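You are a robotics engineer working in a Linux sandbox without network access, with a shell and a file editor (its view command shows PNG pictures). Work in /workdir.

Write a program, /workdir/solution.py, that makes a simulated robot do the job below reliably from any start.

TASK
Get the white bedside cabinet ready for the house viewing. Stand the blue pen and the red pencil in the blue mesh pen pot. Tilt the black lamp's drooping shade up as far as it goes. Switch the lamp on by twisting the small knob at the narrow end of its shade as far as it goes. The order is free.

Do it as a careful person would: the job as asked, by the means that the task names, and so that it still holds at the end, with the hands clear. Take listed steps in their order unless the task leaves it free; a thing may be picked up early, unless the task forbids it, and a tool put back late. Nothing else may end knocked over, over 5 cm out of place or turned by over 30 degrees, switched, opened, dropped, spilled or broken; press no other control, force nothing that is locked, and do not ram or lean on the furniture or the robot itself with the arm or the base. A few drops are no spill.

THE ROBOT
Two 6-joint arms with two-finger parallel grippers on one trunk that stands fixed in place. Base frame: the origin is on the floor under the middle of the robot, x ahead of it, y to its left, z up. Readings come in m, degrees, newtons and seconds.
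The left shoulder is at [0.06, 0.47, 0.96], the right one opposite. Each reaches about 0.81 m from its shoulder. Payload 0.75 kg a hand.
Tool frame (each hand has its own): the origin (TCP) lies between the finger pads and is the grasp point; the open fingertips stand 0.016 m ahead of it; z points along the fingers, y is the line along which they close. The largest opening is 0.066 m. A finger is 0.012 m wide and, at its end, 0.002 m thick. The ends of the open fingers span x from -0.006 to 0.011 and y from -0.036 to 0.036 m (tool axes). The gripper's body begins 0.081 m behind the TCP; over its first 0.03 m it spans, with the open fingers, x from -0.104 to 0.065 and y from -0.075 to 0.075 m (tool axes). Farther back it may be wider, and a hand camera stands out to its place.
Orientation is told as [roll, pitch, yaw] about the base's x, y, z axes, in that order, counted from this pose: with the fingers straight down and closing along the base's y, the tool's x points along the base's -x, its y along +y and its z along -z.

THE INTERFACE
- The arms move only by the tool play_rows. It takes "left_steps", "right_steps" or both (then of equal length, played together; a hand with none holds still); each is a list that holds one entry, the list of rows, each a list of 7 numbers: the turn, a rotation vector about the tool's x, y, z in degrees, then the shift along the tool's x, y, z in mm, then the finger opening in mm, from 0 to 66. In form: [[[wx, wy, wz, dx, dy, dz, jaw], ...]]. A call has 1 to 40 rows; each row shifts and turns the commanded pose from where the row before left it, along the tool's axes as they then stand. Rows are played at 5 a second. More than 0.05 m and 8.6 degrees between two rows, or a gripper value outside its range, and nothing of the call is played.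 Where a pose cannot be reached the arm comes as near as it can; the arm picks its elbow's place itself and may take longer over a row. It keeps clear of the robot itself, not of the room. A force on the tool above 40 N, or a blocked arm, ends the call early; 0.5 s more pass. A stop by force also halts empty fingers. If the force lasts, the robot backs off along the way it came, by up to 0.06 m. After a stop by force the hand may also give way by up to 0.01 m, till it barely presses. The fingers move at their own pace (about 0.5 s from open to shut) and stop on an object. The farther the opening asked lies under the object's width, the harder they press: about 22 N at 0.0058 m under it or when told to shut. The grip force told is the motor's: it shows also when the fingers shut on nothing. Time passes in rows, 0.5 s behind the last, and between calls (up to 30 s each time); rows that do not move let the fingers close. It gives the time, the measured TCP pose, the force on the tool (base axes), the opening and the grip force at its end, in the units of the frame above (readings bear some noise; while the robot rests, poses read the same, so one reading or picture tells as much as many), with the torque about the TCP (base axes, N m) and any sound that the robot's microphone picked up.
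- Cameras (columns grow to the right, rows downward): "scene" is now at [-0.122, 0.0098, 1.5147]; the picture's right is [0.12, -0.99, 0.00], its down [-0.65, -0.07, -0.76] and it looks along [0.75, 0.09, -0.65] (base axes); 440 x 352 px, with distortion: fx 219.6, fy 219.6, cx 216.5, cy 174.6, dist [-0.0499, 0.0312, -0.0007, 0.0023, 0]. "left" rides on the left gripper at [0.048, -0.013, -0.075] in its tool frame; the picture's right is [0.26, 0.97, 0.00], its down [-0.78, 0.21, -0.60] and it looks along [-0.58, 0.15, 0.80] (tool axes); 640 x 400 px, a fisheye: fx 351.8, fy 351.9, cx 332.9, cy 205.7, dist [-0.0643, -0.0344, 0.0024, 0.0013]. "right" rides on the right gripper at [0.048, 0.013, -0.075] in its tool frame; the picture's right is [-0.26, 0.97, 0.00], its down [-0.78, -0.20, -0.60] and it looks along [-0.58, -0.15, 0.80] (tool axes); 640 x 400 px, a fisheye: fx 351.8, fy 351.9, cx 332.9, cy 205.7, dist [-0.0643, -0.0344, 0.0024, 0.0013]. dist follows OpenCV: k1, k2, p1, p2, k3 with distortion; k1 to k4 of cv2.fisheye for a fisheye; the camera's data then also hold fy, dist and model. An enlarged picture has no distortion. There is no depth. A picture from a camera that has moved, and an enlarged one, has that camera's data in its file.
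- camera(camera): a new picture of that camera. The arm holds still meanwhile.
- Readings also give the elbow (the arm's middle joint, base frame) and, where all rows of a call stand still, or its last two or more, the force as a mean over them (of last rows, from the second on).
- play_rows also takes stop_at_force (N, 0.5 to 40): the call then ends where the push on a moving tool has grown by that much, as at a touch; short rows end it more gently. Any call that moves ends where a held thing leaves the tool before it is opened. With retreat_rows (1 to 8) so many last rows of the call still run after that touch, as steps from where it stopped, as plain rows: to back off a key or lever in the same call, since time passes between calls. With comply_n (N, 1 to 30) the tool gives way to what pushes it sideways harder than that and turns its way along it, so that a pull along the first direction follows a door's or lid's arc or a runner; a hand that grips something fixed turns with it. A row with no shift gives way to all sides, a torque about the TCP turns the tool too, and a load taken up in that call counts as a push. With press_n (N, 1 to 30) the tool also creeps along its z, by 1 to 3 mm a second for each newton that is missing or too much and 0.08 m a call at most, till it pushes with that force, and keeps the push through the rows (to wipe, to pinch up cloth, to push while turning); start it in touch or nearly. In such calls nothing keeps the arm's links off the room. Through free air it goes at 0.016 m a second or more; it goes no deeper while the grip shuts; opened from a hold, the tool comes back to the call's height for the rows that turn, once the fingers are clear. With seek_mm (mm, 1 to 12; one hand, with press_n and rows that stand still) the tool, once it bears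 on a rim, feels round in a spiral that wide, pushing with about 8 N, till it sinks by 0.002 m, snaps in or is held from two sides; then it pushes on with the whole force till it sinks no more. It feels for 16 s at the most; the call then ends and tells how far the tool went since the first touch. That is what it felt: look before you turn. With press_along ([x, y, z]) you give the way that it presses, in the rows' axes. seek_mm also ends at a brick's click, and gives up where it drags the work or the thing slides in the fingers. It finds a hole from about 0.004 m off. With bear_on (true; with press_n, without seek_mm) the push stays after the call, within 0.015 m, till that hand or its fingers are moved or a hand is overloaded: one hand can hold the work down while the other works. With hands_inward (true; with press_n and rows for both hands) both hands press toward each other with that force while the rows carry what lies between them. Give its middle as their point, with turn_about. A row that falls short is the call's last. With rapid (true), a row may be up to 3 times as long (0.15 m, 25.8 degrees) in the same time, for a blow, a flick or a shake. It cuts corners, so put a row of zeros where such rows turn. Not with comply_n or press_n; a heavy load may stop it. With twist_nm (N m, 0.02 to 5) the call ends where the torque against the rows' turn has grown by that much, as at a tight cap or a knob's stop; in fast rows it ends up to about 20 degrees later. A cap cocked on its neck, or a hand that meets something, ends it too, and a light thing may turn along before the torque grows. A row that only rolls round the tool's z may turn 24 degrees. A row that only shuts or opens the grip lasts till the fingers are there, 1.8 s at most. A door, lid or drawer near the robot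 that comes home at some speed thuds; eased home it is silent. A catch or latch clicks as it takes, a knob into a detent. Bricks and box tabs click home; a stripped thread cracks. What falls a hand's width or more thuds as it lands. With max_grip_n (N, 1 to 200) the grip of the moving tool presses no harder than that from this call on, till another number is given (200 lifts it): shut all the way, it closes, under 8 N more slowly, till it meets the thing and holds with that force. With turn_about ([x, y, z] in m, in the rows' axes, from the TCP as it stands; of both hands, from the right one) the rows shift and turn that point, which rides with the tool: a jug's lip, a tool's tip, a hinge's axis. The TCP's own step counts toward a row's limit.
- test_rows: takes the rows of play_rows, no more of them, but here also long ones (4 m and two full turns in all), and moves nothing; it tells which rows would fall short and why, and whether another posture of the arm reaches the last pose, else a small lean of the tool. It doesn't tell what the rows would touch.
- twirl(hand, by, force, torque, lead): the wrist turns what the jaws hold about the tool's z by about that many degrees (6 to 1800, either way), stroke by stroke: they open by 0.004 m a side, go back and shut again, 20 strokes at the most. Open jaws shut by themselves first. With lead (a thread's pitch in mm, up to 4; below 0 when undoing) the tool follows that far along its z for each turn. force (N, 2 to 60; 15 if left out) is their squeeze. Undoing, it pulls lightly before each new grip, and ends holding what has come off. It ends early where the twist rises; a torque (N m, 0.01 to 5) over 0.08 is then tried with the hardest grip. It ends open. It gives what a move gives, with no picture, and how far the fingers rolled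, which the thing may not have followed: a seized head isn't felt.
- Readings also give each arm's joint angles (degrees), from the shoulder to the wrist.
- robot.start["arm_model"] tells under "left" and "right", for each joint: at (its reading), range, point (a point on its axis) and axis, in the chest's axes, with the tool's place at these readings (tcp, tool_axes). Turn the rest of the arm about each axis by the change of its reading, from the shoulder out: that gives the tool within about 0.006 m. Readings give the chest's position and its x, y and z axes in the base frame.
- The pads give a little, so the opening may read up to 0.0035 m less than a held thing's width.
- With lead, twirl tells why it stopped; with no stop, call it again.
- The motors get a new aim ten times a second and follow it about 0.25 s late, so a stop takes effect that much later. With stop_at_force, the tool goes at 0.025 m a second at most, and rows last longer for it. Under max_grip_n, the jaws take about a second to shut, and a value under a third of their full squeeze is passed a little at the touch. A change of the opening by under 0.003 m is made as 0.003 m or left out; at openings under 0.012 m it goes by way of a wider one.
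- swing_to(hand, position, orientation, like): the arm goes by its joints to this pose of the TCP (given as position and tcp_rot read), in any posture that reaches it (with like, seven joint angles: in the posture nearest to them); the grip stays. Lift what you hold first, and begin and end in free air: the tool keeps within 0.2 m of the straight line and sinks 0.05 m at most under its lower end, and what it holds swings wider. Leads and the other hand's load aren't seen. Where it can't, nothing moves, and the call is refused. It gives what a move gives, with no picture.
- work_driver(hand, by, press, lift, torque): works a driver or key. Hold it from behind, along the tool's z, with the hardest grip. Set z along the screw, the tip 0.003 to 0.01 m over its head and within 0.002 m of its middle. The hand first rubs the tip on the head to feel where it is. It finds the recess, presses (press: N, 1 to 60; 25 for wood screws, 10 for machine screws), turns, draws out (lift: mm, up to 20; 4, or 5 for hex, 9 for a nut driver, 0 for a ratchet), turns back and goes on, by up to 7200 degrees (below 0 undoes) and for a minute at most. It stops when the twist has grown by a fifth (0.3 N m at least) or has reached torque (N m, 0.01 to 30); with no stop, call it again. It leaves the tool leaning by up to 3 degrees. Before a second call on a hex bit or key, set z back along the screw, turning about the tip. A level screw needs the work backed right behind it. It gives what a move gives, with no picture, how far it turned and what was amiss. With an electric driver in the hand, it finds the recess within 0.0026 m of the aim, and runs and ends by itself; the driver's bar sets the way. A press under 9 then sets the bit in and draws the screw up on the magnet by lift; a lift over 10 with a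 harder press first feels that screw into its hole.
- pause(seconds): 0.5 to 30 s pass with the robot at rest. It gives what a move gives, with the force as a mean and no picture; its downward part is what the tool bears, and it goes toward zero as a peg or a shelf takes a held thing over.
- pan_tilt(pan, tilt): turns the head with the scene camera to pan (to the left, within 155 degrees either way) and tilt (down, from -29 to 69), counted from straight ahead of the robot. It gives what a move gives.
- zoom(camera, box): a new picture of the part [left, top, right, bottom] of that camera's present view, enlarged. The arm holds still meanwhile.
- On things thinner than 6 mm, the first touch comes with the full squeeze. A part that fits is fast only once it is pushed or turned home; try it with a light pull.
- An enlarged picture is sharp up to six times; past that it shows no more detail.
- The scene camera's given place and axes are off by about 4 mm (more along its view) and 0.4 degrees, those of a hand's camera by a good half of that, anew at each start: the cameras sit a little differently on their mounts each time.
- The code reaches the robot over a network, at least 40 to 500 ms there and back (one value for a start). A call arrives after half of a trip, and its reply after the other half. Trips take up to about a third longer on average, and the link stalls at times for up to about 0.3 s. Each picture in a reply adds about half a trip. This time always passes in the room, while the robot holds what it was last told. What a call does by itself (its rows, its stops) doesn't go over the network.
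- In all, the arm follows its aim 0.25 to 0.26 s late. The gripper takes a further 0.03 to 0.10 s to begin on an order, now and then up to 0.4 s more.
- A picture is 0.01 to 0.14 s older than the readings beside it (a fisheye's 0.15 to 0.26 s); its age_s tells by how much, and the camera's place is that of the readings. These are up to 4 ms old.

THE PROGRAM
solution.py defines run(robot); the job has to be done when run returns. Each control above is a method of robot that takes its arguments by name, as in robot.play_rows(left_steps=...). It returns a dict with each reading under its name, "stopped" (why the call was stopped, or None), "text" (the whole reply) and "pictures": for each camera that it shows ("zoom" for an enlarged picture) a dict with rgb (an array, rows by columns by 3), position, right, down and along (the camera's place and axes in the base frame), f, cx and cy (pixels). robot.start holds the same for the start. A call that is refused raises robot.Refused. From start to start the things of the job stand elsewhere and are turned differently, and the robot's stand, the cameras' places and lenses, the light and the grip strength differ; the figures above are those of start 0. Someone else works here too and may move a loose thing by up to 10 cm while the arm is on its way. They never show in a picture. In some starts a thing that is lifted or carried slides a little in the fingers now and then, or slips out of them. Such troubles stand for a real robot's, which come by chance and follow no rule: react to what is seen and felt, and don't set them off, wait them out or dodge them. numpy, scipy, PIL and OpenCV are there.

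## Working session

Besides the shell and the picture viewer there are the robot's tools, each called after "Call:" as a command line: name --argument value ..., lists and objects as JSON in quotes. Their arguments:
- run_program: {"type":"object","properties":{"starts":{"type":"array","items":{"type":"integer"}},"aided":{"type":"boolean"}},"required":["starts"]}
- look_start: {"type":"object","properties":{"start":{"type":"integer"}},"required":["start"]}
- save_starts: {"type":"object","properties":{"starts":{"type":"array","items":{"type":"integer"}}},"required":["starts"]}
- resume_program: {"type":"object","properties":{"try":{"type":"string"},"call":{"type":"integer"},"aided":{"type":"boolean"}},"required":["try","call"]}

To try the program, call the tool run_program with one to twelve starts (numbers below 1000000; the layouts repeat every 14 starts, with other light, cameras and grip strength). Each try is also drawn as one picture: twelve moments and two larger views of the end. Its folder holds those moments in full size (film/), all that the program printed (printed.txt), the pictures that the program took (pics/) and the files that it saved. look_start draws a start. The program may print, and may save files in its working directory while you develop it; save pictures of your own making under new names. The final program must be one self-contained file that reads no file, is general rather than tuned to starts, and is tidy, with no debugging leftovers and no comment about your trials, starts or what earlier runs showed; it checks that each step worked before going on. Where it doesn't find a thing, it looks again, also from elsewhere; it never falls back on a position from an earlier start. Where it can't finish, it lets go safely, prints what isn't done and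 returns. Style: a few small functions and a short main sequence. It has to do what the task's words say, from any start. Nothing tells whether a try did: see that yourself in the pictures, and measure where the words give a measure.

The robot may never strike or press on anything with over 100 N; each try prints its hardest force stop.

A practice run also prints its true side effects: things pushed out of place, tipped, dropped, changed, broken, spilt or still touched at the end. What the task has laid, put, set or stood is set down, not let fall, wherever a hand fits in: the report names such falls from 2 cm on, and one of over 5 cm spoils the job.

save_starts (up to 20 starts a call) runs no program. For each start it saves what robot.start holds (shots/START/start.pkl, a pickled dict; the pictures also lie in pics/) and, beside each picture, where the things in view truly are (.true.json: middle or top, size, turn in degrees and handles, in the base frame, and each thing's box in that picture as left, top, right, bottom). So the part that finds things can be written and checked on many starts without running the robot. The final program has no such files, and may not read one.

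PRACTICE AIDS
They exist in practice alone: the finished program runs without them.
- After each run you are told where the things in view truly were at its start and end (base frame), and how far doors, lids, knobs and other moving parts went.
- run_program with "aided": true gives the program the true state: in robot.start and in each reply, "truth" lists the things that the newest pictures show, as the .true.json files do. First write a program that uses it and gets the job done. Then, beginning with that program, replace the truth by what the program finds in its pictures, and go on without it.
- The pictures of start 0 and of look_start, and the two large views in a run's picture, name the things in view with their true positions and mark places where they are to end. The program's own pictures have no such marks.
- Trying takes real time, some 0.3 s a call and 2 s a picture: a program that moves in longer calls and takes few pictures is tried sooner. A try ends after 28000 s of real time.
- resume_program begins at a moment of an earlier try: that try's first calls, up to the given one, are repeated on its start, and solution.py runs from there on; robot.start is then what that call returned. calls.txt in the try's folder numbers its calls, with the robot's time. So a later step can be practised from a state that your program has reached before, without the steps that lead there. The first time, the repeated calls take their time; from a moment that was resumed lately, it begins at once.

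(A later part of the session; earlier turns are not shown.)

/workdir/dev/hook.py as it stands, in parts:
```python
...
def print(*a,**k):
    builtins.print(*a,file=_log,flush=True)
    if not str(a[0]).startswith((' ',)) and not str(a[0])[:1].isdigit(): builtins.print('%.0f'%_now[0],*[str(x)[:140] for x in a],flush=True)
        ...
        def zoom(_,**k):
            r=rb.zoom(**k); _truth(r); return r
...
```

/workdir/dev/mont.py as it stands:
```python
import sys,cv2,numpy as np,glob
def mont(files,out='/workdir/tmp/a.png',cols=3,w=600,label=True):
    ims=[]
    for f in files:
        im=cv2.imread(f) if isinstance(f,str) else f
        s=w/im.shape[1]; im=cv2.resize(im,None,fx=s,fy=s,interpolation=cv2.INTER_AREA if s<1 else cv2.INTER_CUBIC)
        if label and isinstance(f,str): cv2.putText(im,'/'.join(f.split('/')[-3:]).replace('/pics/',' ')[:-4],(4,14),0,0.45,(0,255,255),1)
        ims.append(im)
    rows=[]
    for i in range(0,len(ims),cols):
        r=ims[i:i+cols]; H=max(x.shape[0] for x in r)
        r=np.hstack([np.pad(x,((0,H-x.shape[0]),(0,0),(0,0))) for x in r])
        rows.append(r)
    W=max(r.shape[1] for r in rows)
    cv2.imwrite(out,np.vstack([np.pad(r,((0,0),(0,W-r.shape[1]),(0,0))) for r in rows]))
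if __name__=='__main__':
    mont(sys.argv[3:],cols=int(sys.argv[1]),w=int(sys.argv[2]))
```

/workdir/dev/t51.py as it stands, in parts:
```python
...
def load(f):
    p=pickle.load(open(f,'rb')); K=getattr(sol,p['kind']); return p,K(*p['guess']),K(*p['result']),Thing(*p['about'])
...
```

Call:
run_program --starts '[90000,90001,90002,90003,90004,90005,90006,90007,90008,90009,90010,90011]'

```text
start 90000: the program ran to its end; ended at 472 s after 327 calls; force stops 0; side effects: none; picture: runs/043_start90000/film.png
truly, at the start (base frame, m): pen middle [0.403, 0.232, 0.725], turned -26.0 degrees; pen pot middle [0.536, 0.256, 0.769], turned -15.0 degrees; pencil middle [0.582, 0.065, 0.724], turned 157.0 degrees; lamp shade middle [0.497, -0.001, 0.986], turned to -28.0 degrees (shut -30.0, open 35.0); lamp switch middle [0.504, -0.053, 1.063], turned to -0.0 degrees (shut 0.0, open 90.0)
truly, at the end (base frame, m): pen middle [0.533, 0.252, 0.783], turned 88.0 degrees; pen pot middle [0.536, 0.256, 0.769], turned -15.0 degrees; pencil middle [0.543, 0.24, 0.796], turned -91.0 degrees; lamp shade middle [0.517, 0.002, 1.047], turned to 34.6 degrees (shut -30.0, open 35.0); lamp switch middle [0.518, -0.09, 1.036], turned to 90.0 degrees (shut 0.0, open 90.0)
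truly, parts that move: lamp shade turns from -30 (shut) to 35 (open) degrees: -28 at the start, -28.3 to 35 on the way, 34.6 at the end; lamp switch turns from 0 (shut) to 90 (open) degrees: -0 at the start, -0 to 90 on the way, 90 at the end; tide pools book cover turns from 0 (shut) to 180 (open) degrees: -0 at the start, -0 to -0 on the way, -0 at the end; cabinet left door turns from 0 (shut) to 105 (open) degrees: 0 at the start, 0 to 0 on the way, 0 at the end; cabinet right door turns from 0 (shut) to 105 (open) degrees: 0 at the start, 0 to 0 on the way, 0 at the end
All done.

start 90001: the program ran to its end; ended at 571 s after 317 calls; force stops 0; side effects: none; picture: runs/043_start90001/film.png
truly, at the start (base frame, m): pen middle [0.479, 0.152, 0.725], turned -19.0 degrees; pen pot middle [0.349, 0.292, 0.769], turned 41.0 degrees; pencil middle [0.334, 0.059, 0.724], turned 75.0 degrees; lamp shade middle [0.447, -0.001, 0.986], turned to -28.0 degrees (shut -30.0, open 35.0); lamp switch middle [0.454, -0.053, 1.063], turned to -0.0 degrees (shut 0.0, open 90.0); desk lamp middle [0.46, -0.095, 0.871], turned -82.0 degrees
truly, at the end (base frame, m): pen middle [0.408, 0.269, 0.782], turned 118.0 degrees; pen pot middle [0.405, 0.274, 0.769], turned 39.0 degrees; pencil middle [0.421, 0.264, 0.797], turned -60.0 degrees; lamp shade middle [0.462, 0.002, 1.047], turned to 35.0 degrees (shut -30.0, open 35.0)
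truly, parts that move: lamp shade turns from -30 (shut) to 35 (open) degrees: -28 at the start, -28.3 to 35 on the way, 35 at the end; lamp switch turns from 0 (shut) to 90 (open) degrees: -0 at the start, -0 to 90 on the way, 90 at the end; tide pools book cover turns from 0 (shut) to 180 (open) degrees: -0 at the start, -0 to -0 on the way, -0 at the end; cabinet left door turns from 0 (shut) to 105 (open) degrees: 0 at the start, 0 to 0 on the way, 0 at the end; cabinet right door turns from 0 (shut) to 105 (open) degrees: 0 at the start, 0 to 0 on the way, 0 at the end
standing the pen in the pot: the pot has been moved
All done.

start 90002: the program ran to its end; ended at 430 s after 319 calls; force stops 0; side effects: none; picture: runs/043_start90002/film.png
truly, at the start (base frame, m): pen middle [0.388, 0.162, 0.725], turned 79.0 degrees; pen pot middle [0.495, 0.147, 0.769], turned 153.0 degrees; pencil middle [0.303, 0.04, 0.724], turned 103.0 degrees; lamp shade middle [0.447, -0.001, 0.986], turned to -28.0 degrees (shut -30.0, open 35.0); lamp switch middle [0.454, -0.053, 1.063], turned to -0.0 degrees (shut 0.0, open 90.0); desk lamp middle [0.46, -0.095, 0.871], turned -82.0 degrees
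truly, at the end (base frame, m): pen middle [0.492, 0.14, 0.782], turned 103.0 degrees; pen pot middle [0.495, 0.147, 0.769], turned 153.0 degrees; pencil middle [0.508, 0.132, 0.798], turned -87.0 degrees; lamp shade middle [0.472, 0.002, 1.047], turned to 34.9 degrees (shut -30.0, open 35.0)
truly, parts that move: lamp shade turns from -30 (shut) to 35 (open) degrees: -28 at the start, -28.3 to 35 on the way, 34.9 at the end; lamp switch turns from 0 (shut) to 90 (open) degrees: -0 at the start, -0 to 90 on the way, 90 at the end; tide pools book cover turns from 0 (shut) to 180 (open) degrees: -0 at the start, -0 to -0 on the way, -0 at the end; cabinet left door turns from 0 (shut) to 105 (open) degrees: 0 at the start, 0 to 0 on the way, 0 at the end; cabinet right door turns from 0 (shut) to 105 (open) degrees: 0 at the start, 0 to 0 on the way, 0 at the end
All done.

start 90003: the program ran to its end; ended at 419 s after 286 calls; force stops 0; side effects: none; picture: runs/043_start90003/film.png
truly, at the start (base frame, m): pen middle [0.309, 0.067, 0.725], turned 94.0 degrees; pen pot middle [0.396, 0.275, 0.769], turned 31.0 degrees; pencil middle [0.467, 0.096, 0.724], turned -66.0 degrees; lamp shade middle [0.447, -0.001, 0.986], turned to -28.0 degrees (shut -30.0, open 35.0); lamp switch middle [0.454, -0.053, 1.063], turned to -0.0 degrees (shut 0.0, open 90.0); desk lamp middle [0.46, -0.095, 0.871], turned -82.0 degrees
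truly, at the end (base frame, m): pen middle [0.397, 0.271, 0.783], turned -60.0 degrees; pen pot middle [0.395, 0.275, 0.769], turned 31.0 degrees; pencil middle [0.417, 0.265, 0.799], turned 100.0 degrees; lamp shade middle [0.466, 0.004, 1.047], turned to 34.9 degrees (shut -30.0, open 35.0)
truly, parts that move: lamp shade turns from -30 (shut) to 35 (open) degrees: -28 at the start, -28.3 to 35 on the way, 34.9 at the end; lamp switch turns from 0 (shut) to 90 (open) degrees: -0 at the start, -0 to 90 on the way, 90 at the end; cabinet left door turns from 0 (shut) to 105 (open) degrees: 0 at the start, 0 to 0 on the way, 0 at the end; tide pools book cover turns from 0 (shut) to 180 (open) degrees: -0 at the start, -0 to -0 on the way, -0 at the end; cabinet right door turns from 0 (shut) to 105 (open) degrees: 0 at the start, 0 to 0 on the way, 0 at the end
All done.

start 90004: the program ran to its end; ended at 455 s after 293 calls; force stops 0; side effects: none; picture: runs/043_start90004/film.png
truly, at the start (base frame, m): pen middle [0.389, 0.158, 0.725], turned 89.0 degrees; pen pot middle [0.562, 0.271, 0.769], turned -159.0 degrees; pencil middle [0.335, 0.039, 0.724], turned 161.0 degrees; lamp shade middle [0.447, -0.001, 0.986], turned to -28.0 degrees (shut -30.0, open 35.0); lamp switch middle [0.454, -0.053, 1.063], turned to -0.0 degrees (shut 0.0, open 90.0); desk lamp middle [0.46, -0.095, 0.871], turned -82.0 degrees
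truly, at the end (base frame, m): pen middle [0.573, 0.256, 0.79], turned -30.0 degrees; pen pot middle [0.559, 0.271, 0.769], turned -160.0 degrees; pencil middle [0.574, 0.266, 0.796], turned -14.0 degrees; lamp shade middle [0.466, 0.003, 1.047], turned to 34.5 degrees (shut -30.0, open 35.0)
truly, parts that move: lamp shade turns from -30 (shut) to 35 (open) degrees: -28 at the start, -28.4 to 35 on the way, 34.5 at the end; lamp switch turns from 0 (shut) to 90 (open) degrees: -0 at the start, -0 to 90 on the way, 90 at the end; cabinet left door turns from 0 (shut) to 105 (open) degrees: 0 at the start, 0 to 0 on the way, 0 at the end; tide pools book cover turns from 0 (shut) to 180 (open) degrees: -0 at the start, -0 to -0 on the way, -0 at the end; cabinet right door turns from 0 (shut) to 105 (open) degrees: 0 at the start, 0 to 0 on the way, 0 at the end
All done.

start 90005: the program ran to its end; ended at 414 s after 287 calls; force stops 0; side effects: none; picture: runs/043_start90005/film.png
truly, at the start (base frame, m): pen middle [0.421, 0.257, 0.725], turned -130.0 degrees; pen pot middle [0.547, 0.213, 0.769], turned 128.0 degrees; pencil middle [0.333, 0.079, 0.724], turned 23.0 degrees; lamp shade middle [0.447, -0.001, 0.986], turned to -28.0 degrees (shut -30.0, open 35.0); lamp switch middle [0.454, -0.053, 1.063], turned to -0.0 degrees (shut 0.0, open 90.0); desk lamp middle [0.46, -0.095, 0.871], turned -82.0 degrees
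truly, at the end (base frame, m): pen middle [0.549, 0.211, 0.782], turned -22.0 degrees; pen pot middle [0.544, 0.214, 0.769], turned 129.0 degrees; pencil middle [0.573, 0.213, 0.806], turned -42.0 degrees; lamp shade middle [0.467, 0.003, 1.047], turned to 34.9 degrees (shut -30.0, open 35.0)
truly, parts that move: lamp shade turns from -30 (shut) to 35 (open) degrees: -28 at the start, -28.3 to 35 on the way, 34.9 at the end; lamp switch turns from 0 (shut) to 90 (open) degrees: -0 at the start, -0 to 90 on the way, 90 at the end; cabinet left door turns from 0 (shut) to 105 (open) degrees: 0 at the start, 0 to 0 on the way, 0 at the end; tide pools book cover turns from 0 (shut) to 180 (open) degrees: -0 at the start, -0 to -0 on the way, -0 at the end; cabinet right door turns from 0 (shut) to 105 (open) degrees: 0 at the start, 0 to 0 on the way, 0 at the end
All done.

start 90006: the program ran to its end; ended at 410 s after 289 calls; force stops 0; side effects: none; picture: runs/043_start90006/film.png
truly, at the start (base frame, m): pen middle [0.35, 0.306, 0.725], turned -23.0 degrees; pen pot middle [0.538, 0.269, 0.769], turned 44.0 degrees; pencil middle [0.438, 0.101, 0.724], turned -16.0 degrees; lamp shade middle [0.447, -0.001, 0.986], turned to -28.0 degrees (shut -30.0, open 35.0); lamp switch middle [0.454, -0.053, 1.063], turned to -0.0 degrees (shut 0.0, open 90.0); desk lamp middle [0.46, -0.095, 0.871], turned -82.0 degrees
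truly, at the end (base frame, m): pen middle [0.534, 0.261, 0.783], turned 126.0 degrees; pen pot middle [0.536, 0.269, 0.769], turned 44.0 degrees; pencil middle [0.549, 0.259, 0.795], turned 119.0 degrees; lamp shade middle [0.463, 0.002, 1.047], turned to 34.8 degrees (shut -30.0, open 35.0)
truly, parts that move: lamp shade turns from -30 (shut) to 35 (open) degrees: -28 at the start, -28.3 to 35 on the way, 34.8 at the end; lamp switch turns from 0 (shut) to 90 (open) degrees: -0 at the start, -0 to 90 on the way, 90 at the end; cabinet left door turns from 0 (shut) to 105 (open) degrees: 0 at the start, 0 to 0 on the way, 0 at the end; tide pools book cover turns from 0 (shut) to 180 (open) degrees: -0 at the start, -0 to -0 on the way, -0 at the end; cabinet right door turns from 0 (shut) to 105 (open) degrees: 0 at the start, 0 to 0 on the way, 0 at the end
All done.

start 90007: the program ran to its end; ended at 453 s after 331 calls; force stops 0; side effects: none; picture: runs/043_start90007/film.png
truly, at the start (base frame, m): pen middle [0.48, 0.162, 0.725], turned 139.0 degrees; pen pot middle [0.432, 0.329, 0.769], turned -108.0 degrees; pencil middle [0.344, 0.049, 0.724], turned -92.0 degrees; lamp shade middle [0.447, 0.049, 0.986], turned to -28.0 degrees (shut -30.0, open 35.0); lamp switch middle [0.454, -0.003, 1.063], turned to -0.0 degrees (shut 0.0, open 90.0); desk lamp middle [0.46, -0.045, 0.871], turned -82.0 degrees
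truly, at the end (base frame, m): pen middle [0.423, 0.32, 0.785], turned -75.0 degrees; pen pot middle [0.432, 0.328, 0.769], turned -108.0 degrees; pencil middle [0.436, 0.313, 0.795], turned 100.0 degrees; lamp shade middle [0.465, 0.054, 1.047], turned to 34.8 degrees (shut -30.0, open 35.0)
truly, parts that move: lamp shade turns from -30 (shut) to 35 (open) degrees: -28 at the start, -28.3 to 35 on the way, 34.8 at the end; lamp switch turns from 0 (shut) to 90 (open) degrees: -0 at the start, -0 to 90 on the way, 90 at the end; tide pools book cover turns from 0 (shut) to 180 (open) degrees: -0 at the start, -0 to -0 on the way, -0 at the end; cabinet left door turns from 0 (shut) to 105 (open) degrees: 0 at the start, 0 to 0 on the way, 0 at the end; cabinet right door turns from 0 (shut) to 105 (open) degrees: 0 at the start, 0 to 0 on the way, 0 at the end
All done.

start 90008: the program ran to its end; ended at 526 s after 342 calls; force stops 0; side effects: none; picture: runs/043_start90008/film.png
truly, at the start (base frame, m): pen middle [0.376, 0.212, 0.725], turned 33.0 degrees; pen pot middle [0.566, 0.203, 0.769], turned -145.0 degrees; pencil middle [0.559, 0.108, 0.724], turned 168.0 degrees; lamp shade middle [0.497, -0.001, 0.986], turned to -28.0 degrees (shut -30.0, open 35.0); lamp switch middle [0.504, -0.053, 1.063], turned to -0.0 degrees (shut 0.0, open 90.0)
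truly, at the end (base frame, m): pen middle [0.562, 0.196, 0.782], turned 108.0 degrees; pen pot middle [0.565, 0.204, 0.769], turned -144.0 degrees; pencil middle [0.577, 0.191, 0.796], turned -66.0 degrees; lamp shade middle [0.512, 0.004, 1.046], turned to 34.1 degrees (shut -30.0, open 35.0)
truly, parts that move: lamp shade turns from -30 (shut) to 35 (open) degrees: -28 at the start, -28.3 to 35 on the way, 34.1 at the end; lamp switch turns from 0 (shut) to 90 (open) degrees: -0 at the start, -0 to 90 on the way, 90 at the end; tide pools book cover turns from 0 (shut) to 180 (open) degrees: -0 at the start, -0 to -0 on the way, -0 at the end; cabinet left door turns from 0 (shut) to 105 (open) degrees: 0 at the start, 0 to 0 on the way, 0 at the end; cabinet right door turns from 0 (shut) to 105 (open) degrees: 0 at the start, 0 to 0 on the way, 0 at the end
standing the pen in the pot: the left hand does not see the pen where it was
All done.

start 90009: the program ran to its end; ended at 504 s after 277 calls; force stops 0; side effects: none; picture: runs/043_start90009/film.png
truly, at the start (base frame, m): pen middle [0.314, 0.139, 0.725], turned 37.0 degrees; pen pot middle [0.398, 0.305, 0.769], turned -179.0 degrees; pencil middle [0.535, 0.112, 0.724], turned -65.0 degrees; lamp shade middle [0.447, -0.001, 0.986], turned to -28.0 degrees (shut -30.0, open 35.0); lamp switch middle [0.454, -0.053, 1.063], turned to -0.0 degrees (shut 0.0, open 90.0); desk lamp middle [0.46, -0.095, 0.871], turned -82.0 degrees
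truly, at the end (base frame, m): pen middle [0.4, 0.3, 0.783], turned -60.0 degrees; pen pot middle [0.398, 0.305, 0.769], turned -179.0 degrees; pencil middle [0.42, 0.294, 0.799], turned 100.0 degrees; lamp shade middle [0.466, 0.003, 1.047], turned to 35.0 degrees (shut -30.0, open 35.0)
truly, parts that move: lamp shade turns from -30 (shut) to 35 (open) degrees: -28 at the start, -28.3 to 35 on the way, 35 at the end; lamp switch turns from 0 (shut) to 90 (open) degrees: -0 at the start, -0 to 90 on the way, 90 at the end; cabinet left door turns from 0 (shut) to 105 (open) degrees: 0 at the start, 0 to 0 on the way, 0 at the end; tide pools book cover turns from 0 (shut) to 180 (open) degrees: -0 at the start, -0 to -0 on the way, -0 at the end; cabinet right door turns from 0 (shut) to 105 (open) degrees: 0 at the start, 0 to 0 on the way, 0 at the end
All done.

start 90010: the program ran to its end; ended at 461 s after 296 calls; force stops 0; side effects: none; picture: runs/043_start90010/film.png
truly, at the start (base frame, m): pen middle [0.316, 0.212, 0.725], turned -139.0 degrees; pen pot middle [0.544, 0.207, 0.769], turned -84.0 degrees; pencil middle [0.354, 0.067, 0.724], turned 19.0 degrees; lamp shade middle [0.447, -0.001, 0.986], turned to -28.0 degrees (shut -30.0, open 35.0); lamp switch middle [0.454, -0.053, 1.063], turned to -0.0 degrees (shut 0.0, open 90.0); desk lamp middle [0.46, -0.095, 0.871], turned -82.0 degrees
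truly, at the end (base frame, m): pen middle [0.548, 0.204, 0.782], turned 149.0 degrees; pen pot middle [0.543, 0.207, 0.769], turned -83.0 degrees; pencil middle [0.564, 0.208, 0.797], turned 139.0 degrees; lamp shade middle [0.467, 0.001, 1.047], turned to 34.9 degrees (shut -30.0, open 35.0)
truly, parts that move: lamp shade turns from -30 (shut) to 35 (open) degrees: -28 at the start, -28.3 to 35 on the way, 34.9 at the end; lamp switch turns from 0 (shut) to 90 (open) degrees: -0 at the start, -0 to 90 on the way, 89.9 at the end; cabinet left door turns from 0 (shut) to 105 (open) degrees: 0 at the start, 0 to 0 on the way, 0 at the end; tide pools book cover turns from 0 (shut) to 180 (open) degrees: -0 at the start, -0 to -0 on the way, -0 at the end; cabinet right door turns from 0 (shut) to 105 (open) degrees: 0 at the start, 0 to 0 on the way, 0 at the end
All done.

start 90011: the program ran to its end; ended at 412 s after 308 calls; force stops 0; side effects: none; picture: runs/043_start90011/film.png
truly, at the start (base frame, m): pen middle [0.34, 0.121, 0.725], turned 119.0 degrees; pen pot middle [0.408, 0.267, 0.769], turned 179.0 degrees; pencil middle [0.557, 0.085, 0.724], turned 108.0 degrees; lamp shade middle [0.447, -0.001, 0.986], turned to -28.0 degrees (shut -30.0, open 35.0); lamp switch middle [0.454, -0.053, 1.063], turned to -0.0 degrees (shut 0.0, open 90.0); desk lamp middle [0.46, -0.095, 0.871], turned -82.0 degrees
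truly, at the end (base frame, m): pen middle [0.412, 0.264, 0.784], turned -53.0 degrees; pen pot middle [0.408, 0.267, 0.769], turned 180.0 degrees; pencil middle [0.432, 0.258, 0.801], turned -73.0 degrees; lamp shade middle [0.469, 0.001, 1.047], turned to 34.9 degrees (shut -30.0, open 35.0)
truly, parts that move: lamp shade turns from -30 (shut) to 35 (open) degrees: -28 at the start, -28.3 to 35 on the way, 34.9 at the end; lamp switch turns from 0 (shut) to 90 (open) degrees: -0 at the start, -0 to 90 on the way, 90 at the end; tide pools book cover turns from 0 (shut) to 180 (open) degrees: -0 at the start, -0 to -0 on the way, -0 at the end; cabinet left door turns from 0 (shut) to 105 (open) degrees: 0 at the start, 0 to 0 on the way, 0 at the end; cabinet right door turns from 0 (shut) to 105 (open) degrees: 0 at the start, 0 to 0 on the way, 0 at the end
All done.
```

```bash
cd /workdir/runs/043_start90005; ls film; ls pics/*zoom.png | tail -42 | tr '\n' ' '; python - <<'E'
import glob,json
for f in sorted(glob.glob('pics/*zoom.json'))[-40:]:
    d=json.load(open(f)); print(f[5:8],round(d['f']),[round(x,2) for x in d['position']],end=' | ')
E
```

```text
00_0s.png
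01_25s.png
02_57s.png
03_74s.png
04_102s.png
05_128s.png
06_164s.png
07_198s.png
08_250s.png
09_293s.png
10_362s.png
11_414s.png
pics/220_zoom.png pics/221_zoom.png pics/222_zoom.png pics/223_zoom.png pics/224_zoom.png pics/225_zoom.png pics/226_zoom.png pics/227_zoom.png pics/228_zoom.png pics/229_zoom.png pics/230_zoom.png pics/231_zoom.png pics/281_zoom.png pics/282_zoom.png pics/283_zoom.png pics/284_zoom.png pics/292_zoom.png pics/293_zoom.png pics/294_zoom.png pics/295_zoom.png pics/296_zoom.png pics/297_zoom.png pics/298_zoom.png pics/299_zoom.png pics/300_zoom.png pics/301_zoom.png pics/302_zoom.png pics/303_zoom.png pics/304_zoom.png pics/305_zoom.png pics/306_zoom.png pics/307_zoom.png pics/308_zoom.png pics/309_zoom.png pics/310_zoom.png pics/311_zoom.png pics/312_zoom.png pics/313_zoom.png pics/314_zoom.png pics/315_zoom.png pics/316_zoom.png pics/317_zoom.png 222 1453 [-0.13, 0.0, 1.5] | 223 1458 [-0.13, 0.0, 1.5] | 224 557 [-0.13, 0.0, 1.5] | 225 1268 [-0.13, 0.0, 1.5] | 226 1458 [-0.13, 0.0, 1.5] | 227 1458 [-0.13, 0.0, 1.5] | 228 557 [-0.13, 0.0, 1.5] | 229 557 [-0.13, 0.0, 1.5] | 230 625 [-0.13, 0.0, 1.5] | 231 1458 [-0.13, 0.0, 1.5] | 281 557 [-0.13, 0.0, 1.5] | 282 557 [-0.13, 0.0, 1.5] | 283 625 [-0.13, 0.0, 1.5] | 284 1458 [-0.13, 0.0, 1.5] | 292 557 [-0.13, 0.0, 1.5] | 293 557 [-0.13, 0.0, 1.5] | 294 625 [-0.13, 0.0, 1.5] | 295 1458 [-0.13, 0.0, 1.5] | 296 557 [-0.13, 0.0, 1.5] | 297 557 [-0.13, 0.0, 1.5] | 298 625 [-0.13, 0.0, 1.5] | 299 1458 [-0.13, 0.0, 1.5] | 300 1458 [-0.13, 0.0, 1.5] | 301 557 [-0.13, 0.0, 1.5] | 302 1251 [-0.13, 0.0, 1.5] | 303 1458 [-0.13, 0.0, 1.5] | 304 1458 [-0.13, 0.0, 1.5] | 305 557 [-0.13, 0.0, 1.5] | 306 557 [-0.13, 0.0, 1.5] | 307 625 [-0.13, 0.0, 1.5] | 308 1458 [-0.13, 0.0, 1.5] | 309 1458 [-0.13, 0.0, 1.5] | 310 557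 [-0.13, 0.0, 1.5] | 311 1265 [-0.13, 0.0, 1.5] | 312 1458 [-0.13, 0.0, 1.5] | 313 1458 [-0.13, 0.0, 1.5] | 314 557 [-0.13, 0.0, 1.5] | 315 557 [-0.13, 0.0, 1.5] | 316 625 [-0.13, 0.0, 1.5] | 317 1458 [-0.13, 0.0, 1.5] | 
```

```bash
cd /workdir/runs/043_start90005; python /workdir/dev/mont.py 3 640 $(ls pics/19*zoom.png pics/20*zoom.png pics/21*zoom.png | tail -9 | head -3) pics/317_zoom.png film/11_414s.png $(ls pics/*left.png | tail -1)
```

```text
(no output)
```

View /workdir/tmp/a.png

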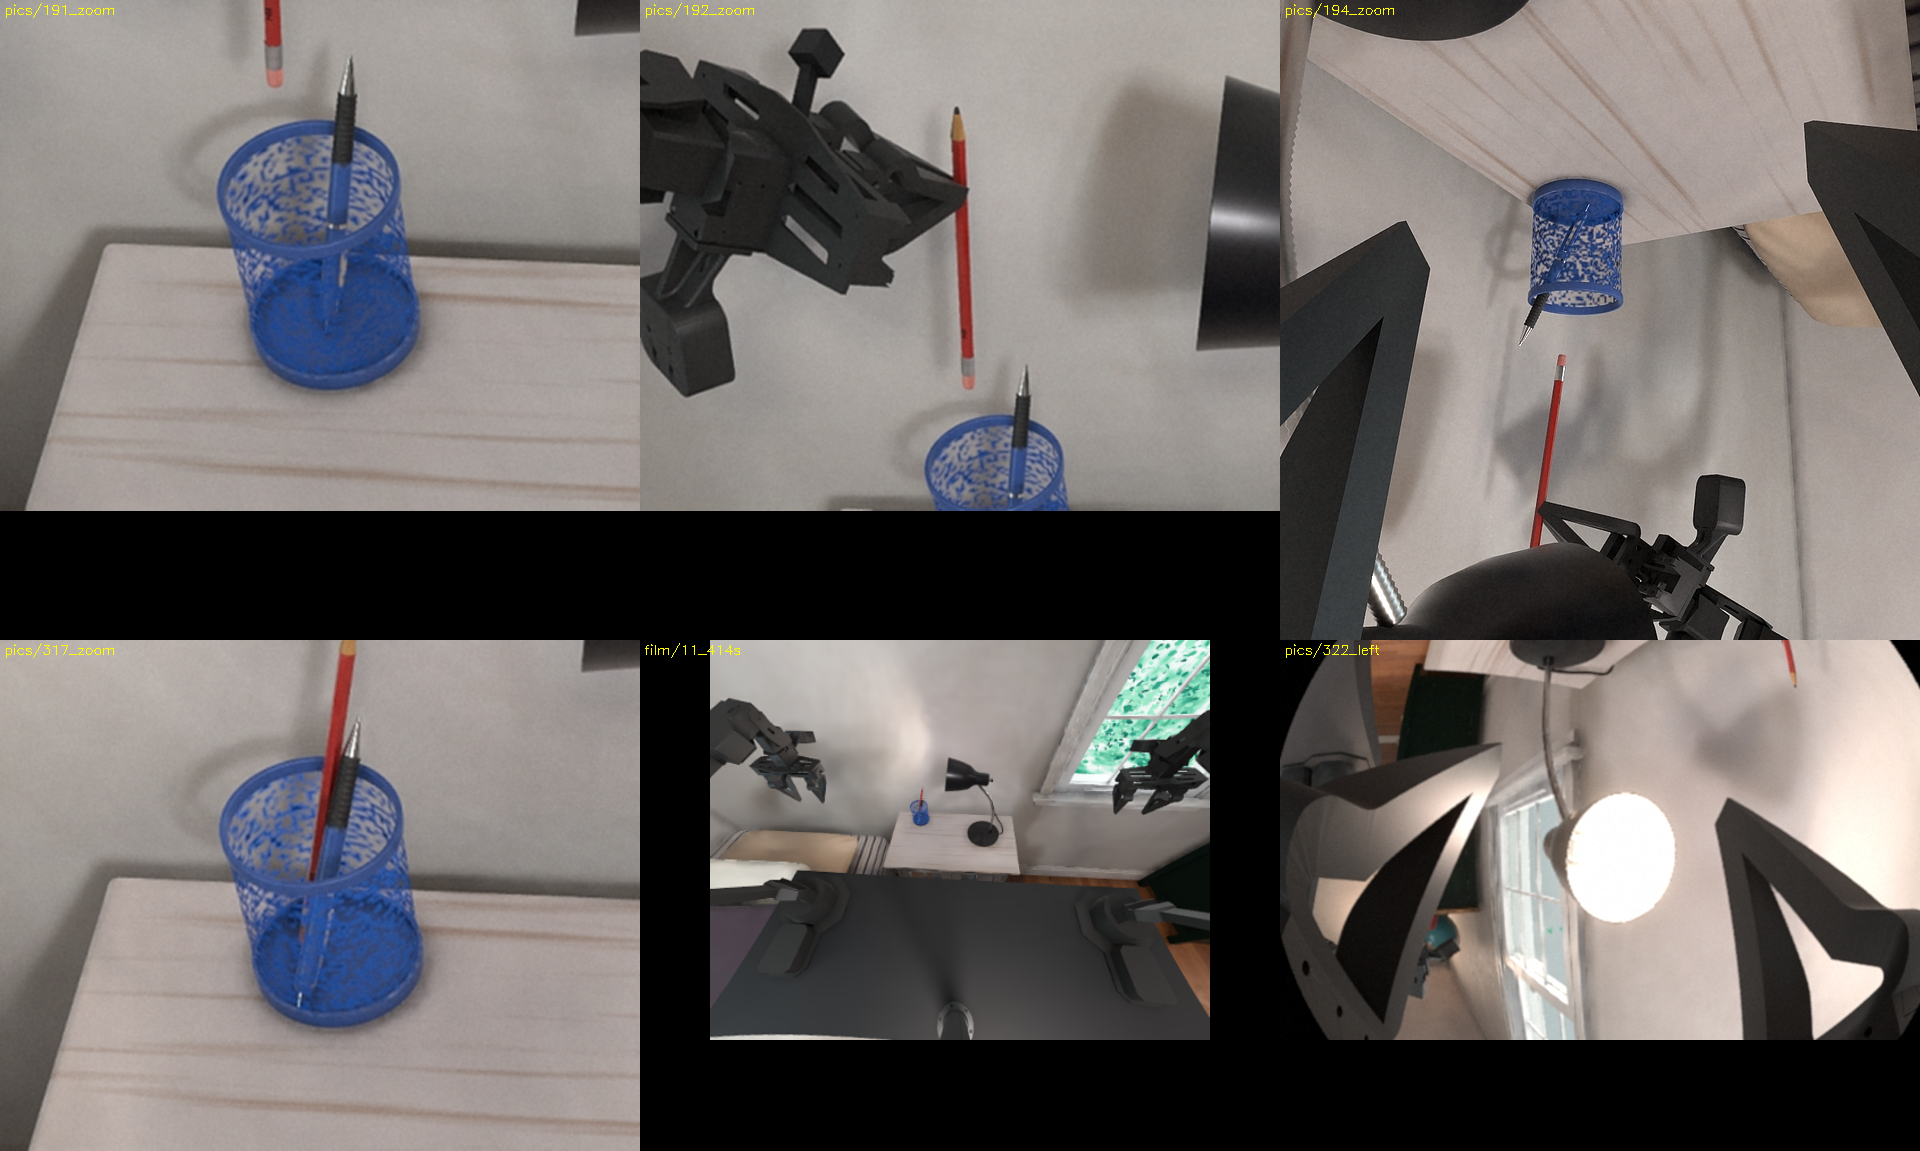

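Call:
run_program --starts '[90012,90013,90014,90015,90016,90017,90018,90019,90020,90021,90022,90023]'

```text
start 90012: the program ran to its end; ended at 492 s after 310 calls; force stops 0; side effects: none; picture: runs/044_start90012/film.png
truly, at the start (base frame, m): pen middle [0.332, 0.113, 0.725], turned -26.0 degrees; pen pot middle [0.374, 0.268, 0.769], turned 60.0 degrees; pencil middle [0.506, 0.122, 0.724], turned -3.0 degrees; lamp shade middle [0.447, -0.001, 0.986], turned to -28.0 degrees (shut -30.0, open 35.0); lamp switch middle [0.454, -0.053, 1.063], turned to -0.0 degrees (shut 0.0, open 90.0); desk lamp middle [0.46, -0.095, 0.871], turned -82.0 degrees
truly, at the end (base frame, m): pen middle [0.376, 0.264, 0.781], turned 119.0 degrees; pen pot middle [0.373, 0.268, 0.769], turned 60.0 degrees; pencil middle [0.395, 0.258, 0.799], turned 102.0 degrees; lamp shade middle [0.463, 0.003, 1.047], turned to 34.8 degrees (shut -30.0, open 35.0)
truly, parts that move: lamp shade turns from -30 (shut) to 35 (open) degrees: -28 at the start, -28.3 to 35 on the way, 34.8 at the end; lamp switch turns from 0 (shut) to 90 (open) degrees: -0 at the start, -0 to 90 on the way, 90 at the end; cabinet left door turns from 0 (shut) to 105 (open) degrees: 0 at the start, 0 to 0 on the way, 0 at the end; tide pools book cover turns from 0 (shut) to 180 (open) degrees: -0 at the start, -0 to -0 on the way, -0 at the end; cabinet right door turns from 0 (shut) to 105 (open) degrees: 0 at the start, 0 to 0 on the way, 0 at the end
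All done.

start 90013: the program ran to its end; ended at 420 s after 302 calls; force stops 0; side effects: none; picture: runs/044_start90013/film.png
truly, at the start (base frame, m): pen middle [0.36, 0.333, 0.725], turned 63.0 degrees; pen pot middle [0.489, 0.134, 0.769], turned 17.0 degrees; pencil middle [0.363, 0.165, 0.724], turned -100.0 degrees; lamp shade middle [0.447, 0.049, 0.986], turned to -28.0 degrees (shut -30.0, open 35.0); lamp switch middle [0.454, -0.003, 1.063], turned to -0.0 degrees (shut 0.0, open 90.0); desk lamp middle [0.46, -0.045, 0.871], turned -82.0 degrees
truly, at the end (base frame, m): pen middle [0.489, 0.128, 0.782], turned 96.0 degrees; pen pot middle [0.489, 0.134, 0.769], turned 17.0 degrees; pencil middle [0.5, 0.12, 0.796], turned 95.0 degrees; lamp shade middle [0.462, 0.053, 1.047], turned to 34.3 degrees (shut -30.0, open 35.0)
truly, parts that move: lamp shade turns from -30 (shut) to 35 (open) degrees: -28 at the start, -28.3 to 35 on the way, 34.3 at the end; lamp switch turns from 0 (shut) to 90 (open) degrees: -0 at the start, -0 to 90 on the way, 90 at the end; cabinet left door turns from 0 (shut) to 105 (open) degrees: 0 at the start, 0 to 0 on the way, 0 at the end; tide pools book cover turns from 0 (shut) to 180 (open) degrees: -0 at the start, -0 to -0 on the way, -0 at the end; cabinet right door turns from 0 (shut) to 105 (open) degrees: 0 at the start, 0 to 0 on the way, 0 at the end
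All done.

start 90014: the program ran to its end; ended at 392 s after 282 calls; force stops 0; side effects: none; picture: runs/044_start90014/film.png
truly, at the start (base frame, m): pen middle [0.403, 0.232, 0.725], turned -26.0 degrees; pen pot middle [0.536, 0.256, 0.769], turned -15.0 degrees; pencil middle [0.582, 0.065, 0.724], turned 157.0 degrees; lamp shade middle [0.497, -0.001, 0.986], turned to -28.0 degrees (shut -30.0, open 35.0); lamp switch middle [0.504, -0.053, 1.063], turned to -0.0 degrees (shut 0.0, open 90.0)
truly, at the end (base frame, m): pen middle [0.537, 0.251, 0.782], turned 117.0 degrees; pen pot middle [0.536, 0.256, 0.769], turned -15.0 degrees; pencil middle [0.553, 0.245, 0.797], turned -70.0 degrees; lamp shade middle [0.517, 0.005, 1.047], turned to 34.6 degrees (shut -30.0, open 35.0)
truly, parts that move: lamp shade turns from -30 (shut) to 35 (open) degrees: -28 at the start, -28.3 to 35 on the way, 34.6 at the end; lamp switch turns from 0 (shut) to 90 (open) degrees: -0 at the start, -0 to 90 on the way, 90 at the end; cabinet left door turns from 0 (shut) to 105 (open) degrees: 0 at the start, 0 to 0 on the way, 0 at the end; tide pools book cover turns from 0 (shut) to 180 (open) degrees: -0 at the start, -0 to -0 on the way, -0 at the end; cabinet right door turns from 0 (shut) to 105 (open) degrees: 0 at the start, 0 to 0 on the way, 0 at the end
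All done.

start 90015: the program ran to its end; ended at 432 s after 299 calls; force stops 0; side effects: none; picture: runs/044_start90015/film.png
truly, at the start (base frame, m): pen middle [0.479, 0.152, 0.725], turned -19.0 degrees; pen pot middle [0.349, 0.292, 0.769], turned 41.0 degrees; pencil middle [0.334, 0.059, 0.724], turned 75.0 degrees; lamp shade middle [0.447, -0.001, 0.986], turned to -28.0 degrees (shut -30.0, open 35.0); lamp switch middle [0.454, -0.053, 1.063], turned to -0.0 degrees (shut 0.0, open 90.0); desk lamp middle [0.46, -0.095, 0.871], turned -82.0 degrees
truly, at the end (base frame, m): pen middle [0.346, 0.287, 0.782], turned 106.0 degrees; pen pot middle [0.346, 0.293, 0.769], turned 42.0 degrees; pencil middle [0.361, 0.279, 0.798], turned -81.0 degrees; lamp shade middle [0.466, 0.002, 1.047], turned to 34.5 degrees (shut -30.0, open 35.0)
truly, parts that move: lamp shade turns from -30 (shut) to 35 (open) degrees: -28 at the start, -28.3 to 35 on the way, 34.5 at the end; lamp switch turns from 0 (shut) to 90 (open) degrees: -0 at the start, -0 to 90 on the way, 90 at the end; cabinet left door turns from 0 (shut) to 105 (open) degrees: 0 at the start, 0 to 0 on the way, 0 at the end; tide pools book cover turns from 0 (shut) to 180 (open) degrees: -0 at the start, -0 to -0 on the way, -0 at the end; cabinet right door turns from 0 (shut) to 105 (open) degrees: 0 at the start, 0 to 0 on the way, 0 at the end
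All done.

start 90016: the program ran to its end; ended at 454 s after 310 calls; force stops 0; side effects: none; picture: runs/044_start90016/film.png
truly, at the start (base frame, m): pen middle [0.388, 0.162, 0.725], turned 79.0 degrees; pen pot middle [0.495, 0.147, 0.769], turned 153.0 degrees; pencil middle [0.303, 0.04, 0.724], turned 103.0 degrees; lamp shade middle [0.447, -0.001, 0.986], turned to -28.0 degrees (shut -30.0, open 35.0); lamp switch middle [0.454, -0.053, 1.063], turned to -0.0 degrees (shut 0.0, open 90.0); desk lamp middle [0.46, -0.095, 0.871], turned -82.0 degrees
truly, at the end (base frame, m): pen middle [0.491, 0.141, 0.782], turned 91.0 degrees; pen pot middle [0.495, 0.147, 0.769], turned 153.0 degrees; pencil middle [0.501, 0.131, 0.796], turned -90.0 degrees; lamp shade middle [0.473, 0.001, 1.047], turned to 35.0 degrees (shut -30.0, open 35.0)
truly, parts that move: lamp shade turns from -30 (shut) to 35 (open) degrees: -28 at the start, -28.3 to 35 on the way, 35 at the end; lamp switch turns from 0 (shut) to 90 (open) degrees: -0 at the start, -0 to 90 on the way, 90 at the end; tide pools book cover turns from 0 (shut) to 180 (open) degrees: -0 at the start, -0 to -0 on the way, -0 at the end; cabinet left door turns from 0 (shut) to 105 (open) degrees: 0 at the start, 0 to 0 on the way, 0 at the end; cabinet right door turns from 0 (shut) to 105 (open) degrees: 0 at the start, 0 to 0 on the way, 0 at the end
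All done.

start 90017: the program ran to its end; ended at 438 s after 284 calls; force stops 0; side effects: none; picture: runs/044_start90017/film.png
truly, at the start (base frame, m): pen middle [0.309, 0.067, 0.725], turned 94.0 degrees; pen pot middle [0.396, 0.275, 0.769], turned 31.0 degrees; pencil middle [0.467, 0.096, 0.724], turned -66.0 degrees; lamp shade middle [0.447, -0.001, 0.986], turned to -28.0 degrees (shut -30.0, open 35.0); lamp switch middle [0.454, -0.053, 1.063], turned to -0.0 degrees (shut 0.0, open 90.0); desk lamp middle [0.46, -0.095, 0.871], turned -82.0 degrees
truly, at the end (base frame, m): pen middle [0.393, 0.268, 0.784], turned -75.0 degrees; pen pot middle [0.396, 0.275, 0.769], turned 31.0 degrees; pencil middle [0.409, 0.261, 0.796], turned 98.0 degrees; lamp shade middle [0.464, 0.0, 1.047], turned to 34.5 degrees (shut -30.0, open 35.0)
truly, parts that move: lamp shade turns from -30 (shut) to 35 (open) degrees: -28 at the start, -28.3 to 35 on the way, 34.5 at the end; lamp switch turns from 0 (shut) to 90 (open) degrees: -0 at the start, -0 to 90 on the way, 90 at the end; tide pools book cover turns from 0 (shut) to 180 (open) degrees: -0 at the start, -0 to -0 on the way, -0 at the end; cabinet left door turns from 0 (shut) to 105 (open) degrees: 0 at the start, 0 to 0 on the way, 0 at the end; cabinet right door turns from 0 (shut) to 105 (open) degrees: 0 at the start, 0 to 0 on the way, 0 at the end
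All done.

start 90018: the program ran to its end; ended at 437 s after 316 calls; force stops 0; side effects: none; picture: runs/044_start90018/film.png
truly, at the start (base frame, m): pen middle [0.389, 0.158, 0.725], turned 89.0 degrees; pen pot middle [0.562, 0.271, 0.769], turned -159.0 degrees; pencil middle [0.335, 0.039, 0.724], turned 161.0 degrees; lamp shade middle [0.447, -0.001, 0.986], turned to -28.0 degrees (shut -30.0, open 35.0); lamp switch middle [0.454, -0.053, 1.063], turned to -0.0 degrees (shut 0.0, open 90.0); desk lamp middle [0.46, -0.095, 0.871], turned -82.0 degrees
truly, at the end (base frame, m): pen middle [0.572, 0.254, 0.791], turned -43.0 degrees; pen pot middle [0.56, 0.271, 0.769], turned -159.0 degrees; pencil middle [0.575, 0.266, 0.796], turned -17.0 degrees; lamp shade middle [0.464, 0.003, 1.047], turned to 34.7 degrees (shut -30.0, open 35.0)
truly, parts that move: lamp shade turns from -30 (shut) to 35 (open) degrees: -28 at the start, -28.3 to 35 on the way, 34.7 at the end; lamp switch turns from 0 (shut) to 90 (open) degrees: -0 at the start, -0 to 90 on the way, 90 at the end; cabinet left door turns from 0 (shut) to 105 (open) degrees: 0 at the start, 0 to 0 on the way, 0 at the end; tide pools book cover turns from 0 (shut) to 180 (open) degrees: -0 at the start, -0 to -0 on the way, -0 at the end; cabinet right door turns from 0 (shut) to 105 (open) degrees: 0 at the start, 0 to 0 on the way, 0 at the end
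All done.

start 90019: the program ran to its end; ended at 511 s after 335 calls; force stops 0; side effects: none; picture: runs/044_start90019/film.png
truly, at the start (base frame, m): pen middle [0.421, 0.257, 0.725], turned -130.0 degrees; pen pot middle [0.547, 0.213, 0.769], turned 128.0 degrees; pencil middle [0.333, 0.079, 0.724], turned 23.0 degrees; lamp shade middle [0.447, -0.001, 0.986], turned to -28.0 degrees (shut -30.0, open 35.0); lamp switch middle [0.454, -0.053, 1.063], turned to -0.0 degrees (shut 0.0, open 90.0); desk lamp middle [0.46, -0.095, 0.871], turned -82.0 degrees
truly, at the end (base frame, m): pen middle [0.554, 0.196, 0.79], turned -43.0 degrees; pen pot middle [0.545, 0.214, 0.769], turned 127.0 degrees; pencil middle [0.561, 0.206, 0.797], turned -52.0 degrees; lamp shade middle [0.465, 0.001, 1.047], turned to 35.0 degrees (shut -30.0, open 35.0)
truly, parts that move: lamp shade turns from -30 (shut) to 35 (open) degrees: -28 at the start, -28.3 to 35 on the way, 35 at the end; lamp switch turns from 0 (shut) to 90 (open) degrees: -0 at the start, -0 to 90 on the way, 90 at the end; cabinet left door turns from 0 (shut) to 105 (open) degrees: 0 at the start, 0 to 0 on the way, 0 at the end; tide pools book cover turns from 0 (shut) to 180 (open) degrees: -0 at the start, -0 to -0 on the way, -0 at the end; cabinet right door turns from 0 (shut) to 105 (open) degrees: 0 at the start, 0 to 0 on the way, 0 at the end
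standing the pen in the pot: the left hand does not see the pen where it was
All done.

start 90020: the program ran to its end; ended at 430 s after 312 calls; force stops 0; side effects: none; picture: runs/044_start90020/film.png
truly, at the start (base frame, m): pen middle [0.35, 0.306, 0.725], turned -23.0 degrees; pen pot middle [0.538, 0.269, 0.769], turned 44.0 degrees; pencil middle [0.438, 0.101, 0.724], turned -16.0 degrees; lamp shade middle [0.447, -0.001, 0.986], turned to -28.0 degrees (shut -30.0, open 35.0); lamp switch middle [0.454, -0.053, 1.063], turned to -0.0 degrees (shut 0.0, open 90.0); desk lamp middle [0.46, -0.095, 0.871], turned -82.0 degrees
truly, at the end (base frame, m): pen middle [0.535, 0.263, 0.782], turned 125.0 degrees; pen pot middle [0.536, 0.27, 0.769], turned 44.0 degrees; pencil middle [0.549, 0.26, 0.795], turned 120.0 degrees; lamp shade middle [0.464, 0.003, 1.047], turned to 34.8 degrees (shut -30.0, open 35.0)
truly, parts that move: lamp shade turns from -30 (shut) to 35 (open) degrees: -28 at the start, -28.3 to 35 on the way, 34.8 at the end; lamp switch turns from 0 (shut) to 90 (open) degrees: -0 at the start, -0 to 90 on the way, 90 at the end; cabinet left door turns from 0 (shut) to 105 (open) degrees: 0 at the start, 0 to 0 on the way, 0 at the end; tide pools book cover turns from 0 (shut) to 180 (open) degrees: -0 at the start, -0 to -0 on the way, -0 at the end; cabinet right door turns from 0 (shut) to 105 (open) degrees: 0 at the start, 0 to 0 on the way, 0 at the end
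All done.

start 90021: the program ran to its end; ended at 443 s after 292 calls; force stops 0; side effects: none; picture: runs/044_start90021/film.png
truly, at the start (base frame, m): pen middle [0.48, 0.162, 0.725], turned 139.0 degrees; pen pot middle [0.432, 0.329, 0.769], turned -108.0 degrees; pencil middle [0.344, 0.049, 0.724], turned -92.0 degrees; lamp shade middle [0.447, 0.049, 0.986], turned to -28.0 degrees (shut -30.0, open 35.0); chest-side window middle [0.666, -0.695, 1.165], slid to -0.0 (shut 0.0, open 0.5)
truly, at the end (base frame, m): pen middle [0.432, 0.323, 0.784], turned -65.0 degrees; pen pot middle [0.432, 0.329, 0.769], turned -108.0 degrees; pencil middle [0.449, 0.317, 0.797], turned 101.0 degrees; lamp shade middle [0.467, 0.053, 1.047], turned to 34.9 degrees (shut -30.0, open 35.0)
truly, parts that move: lamp shade turns from -30 (shut) to 35 (open) degrees: -28 at the start, -28.3 to 35 on the way, 34.9 at the end; chest-side window slides from 0 (shut) to 500 (open) mm: -0 at the start, -0 to -0 on the way, -0 at the end; lamp switch turns from 0 (shut) to 90 (open) degrees: -0 at the start, -0 to 90 on the way, 90 at the end; tide pools book cover turns from 0 (shut) to 180 (open) degrees: -0 at the start, -0 to -0 on the way, -0 at the end; cabinet left door turns from 0 (shut) to 105 (open) degrees: 0 at the start, 0 to 0 on the way, 0 at the end; cabinet right door turns from 0 (shut) to 105 (open) degrees: 0 at the start, 0 to 0 on the way, 0 at the end
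All done.

start 90022: the program ran to its end; ended at 442 s after 297 calls; force stops 0; side effects: none; picture: runs/044_start90022/film.png
truly, at the start (base frame, m): pen middle [0.376, 0.212, 0.725], turned 33.0 degrees; pen pot middle [0.566, 0.203, 0.769], turned -145.0 degrees; pencil middle [0.559, 0.108, 0.724], turned 168.0 degrees; lamp shade middle [0.497, -0.001, 0.986], turned to -28.0 degrees (shut -30.0, open 35.0); lamp switch middle [0.504, -0.053, 1.063], turned to -0.0 degrees (shut 0.0, open 90.0)
truly, at the end (base frame, m): pen middle [0.567, 0.197, 0.782], turned 122.0 degrees; pen pot middle [0.566, 0.203, 0.769], turned -145.0 degrees; pencil middle [0.583, 0.193, 0.797], turned -65.0 degrees; lamp shade middle [0.515, -0.001, 1.047], turned to 34.8 degrees (shut -30.0, open 35.0); lamp switch middle [0.515, -0.094, 1.036], turned to 90.0 degrees (shut 0.0, open 90.0)
truly, parts that move: lamp shade turns from -30 (shut) to 35 (open) degrees: -28 at the start, -28.3 to 35 on the way, 34.8 at the end; lamp switch turns from 0 (shut) to 90 (open) degrees: -0 at the start, -0 to 90 on the way, 90 at the end; tide pools book cover turns from 0 (shut) to 180 (open) degrees: -0 at the start, -0 to -0 on the way, -0 at the end; cabinet right door turns from 0 (shut) to 105 (open) degrees: 0 at the start, 0 to 0 on the way, 0 at the end; cabinet left door turns from 0 (shut) to 105 (open) degrees: 0 at the start, 0 to 0 on the way, 0 at the end
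All done.

start 90023: the program ran to its end; ended at 477 s after 331 calls; force stops 0; side effects: none; picture: runs/044_start90023/film.png
truly, at the start (base frame, m): pen middle [0.314, 0.139, 0.725], turned 37.0 degrees; pen pot middle [0.398, 0.305, 0.769], turned -179.0 degrees; pencil middle [0.535, 0.112, 0.724], turned -65.0 degrees; lamp shade middle [0.447, -0.001, 0.986], turned to -28.0 degrees (shut -30.0, open 35.0); lamp switch middle [0.454, -0.053, 1.063], turned to -0.0 degrees (shut 0.0, open 90.0); desk lamp middle [0.46, -0.095, 0.871], turned -82.0 degrees
truly, at the end (base frame, m): pen middle [0.345, 0.227, 0.782], turned 117.0 degrees; pen pot middle [0.345, 0.233, 0.769], turned -180.0 degrees; pencil middle [0.36, 0.223, 0.796], turned 111.0 degrees; lamp shade middle [0.467, 0.003, 1.046], turned to 34.2 degrees (shut -30.0, open 35.0)
truly, parts that move: lamp shade turns from -30 (shut) to 35 (open) degrees: -28 at the start, -28.3 to 35 on the way, 34.2 at the end; lamp switch turns from 0 (shut) to 90 (open) degrees: -0 at the start, -0 to 90 on the way, 90 at the end; cabinet left door turns from 0 (shut) to 105 (open) degrees: 0 at the start, 0 to 0 on the way, 0 at the end; tide pools book cover turns from 0 (shut) to 180 (open) degrees: -0 at the start, -0 to -0 on the way, -0 at the end; cabinet right door turns from 0 (shut) to 105 (open) degrees: 0 at the start, 0 to 0 on the way, 0 at the end
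standing the pen in the pot: the pot has been moved
All done.
```

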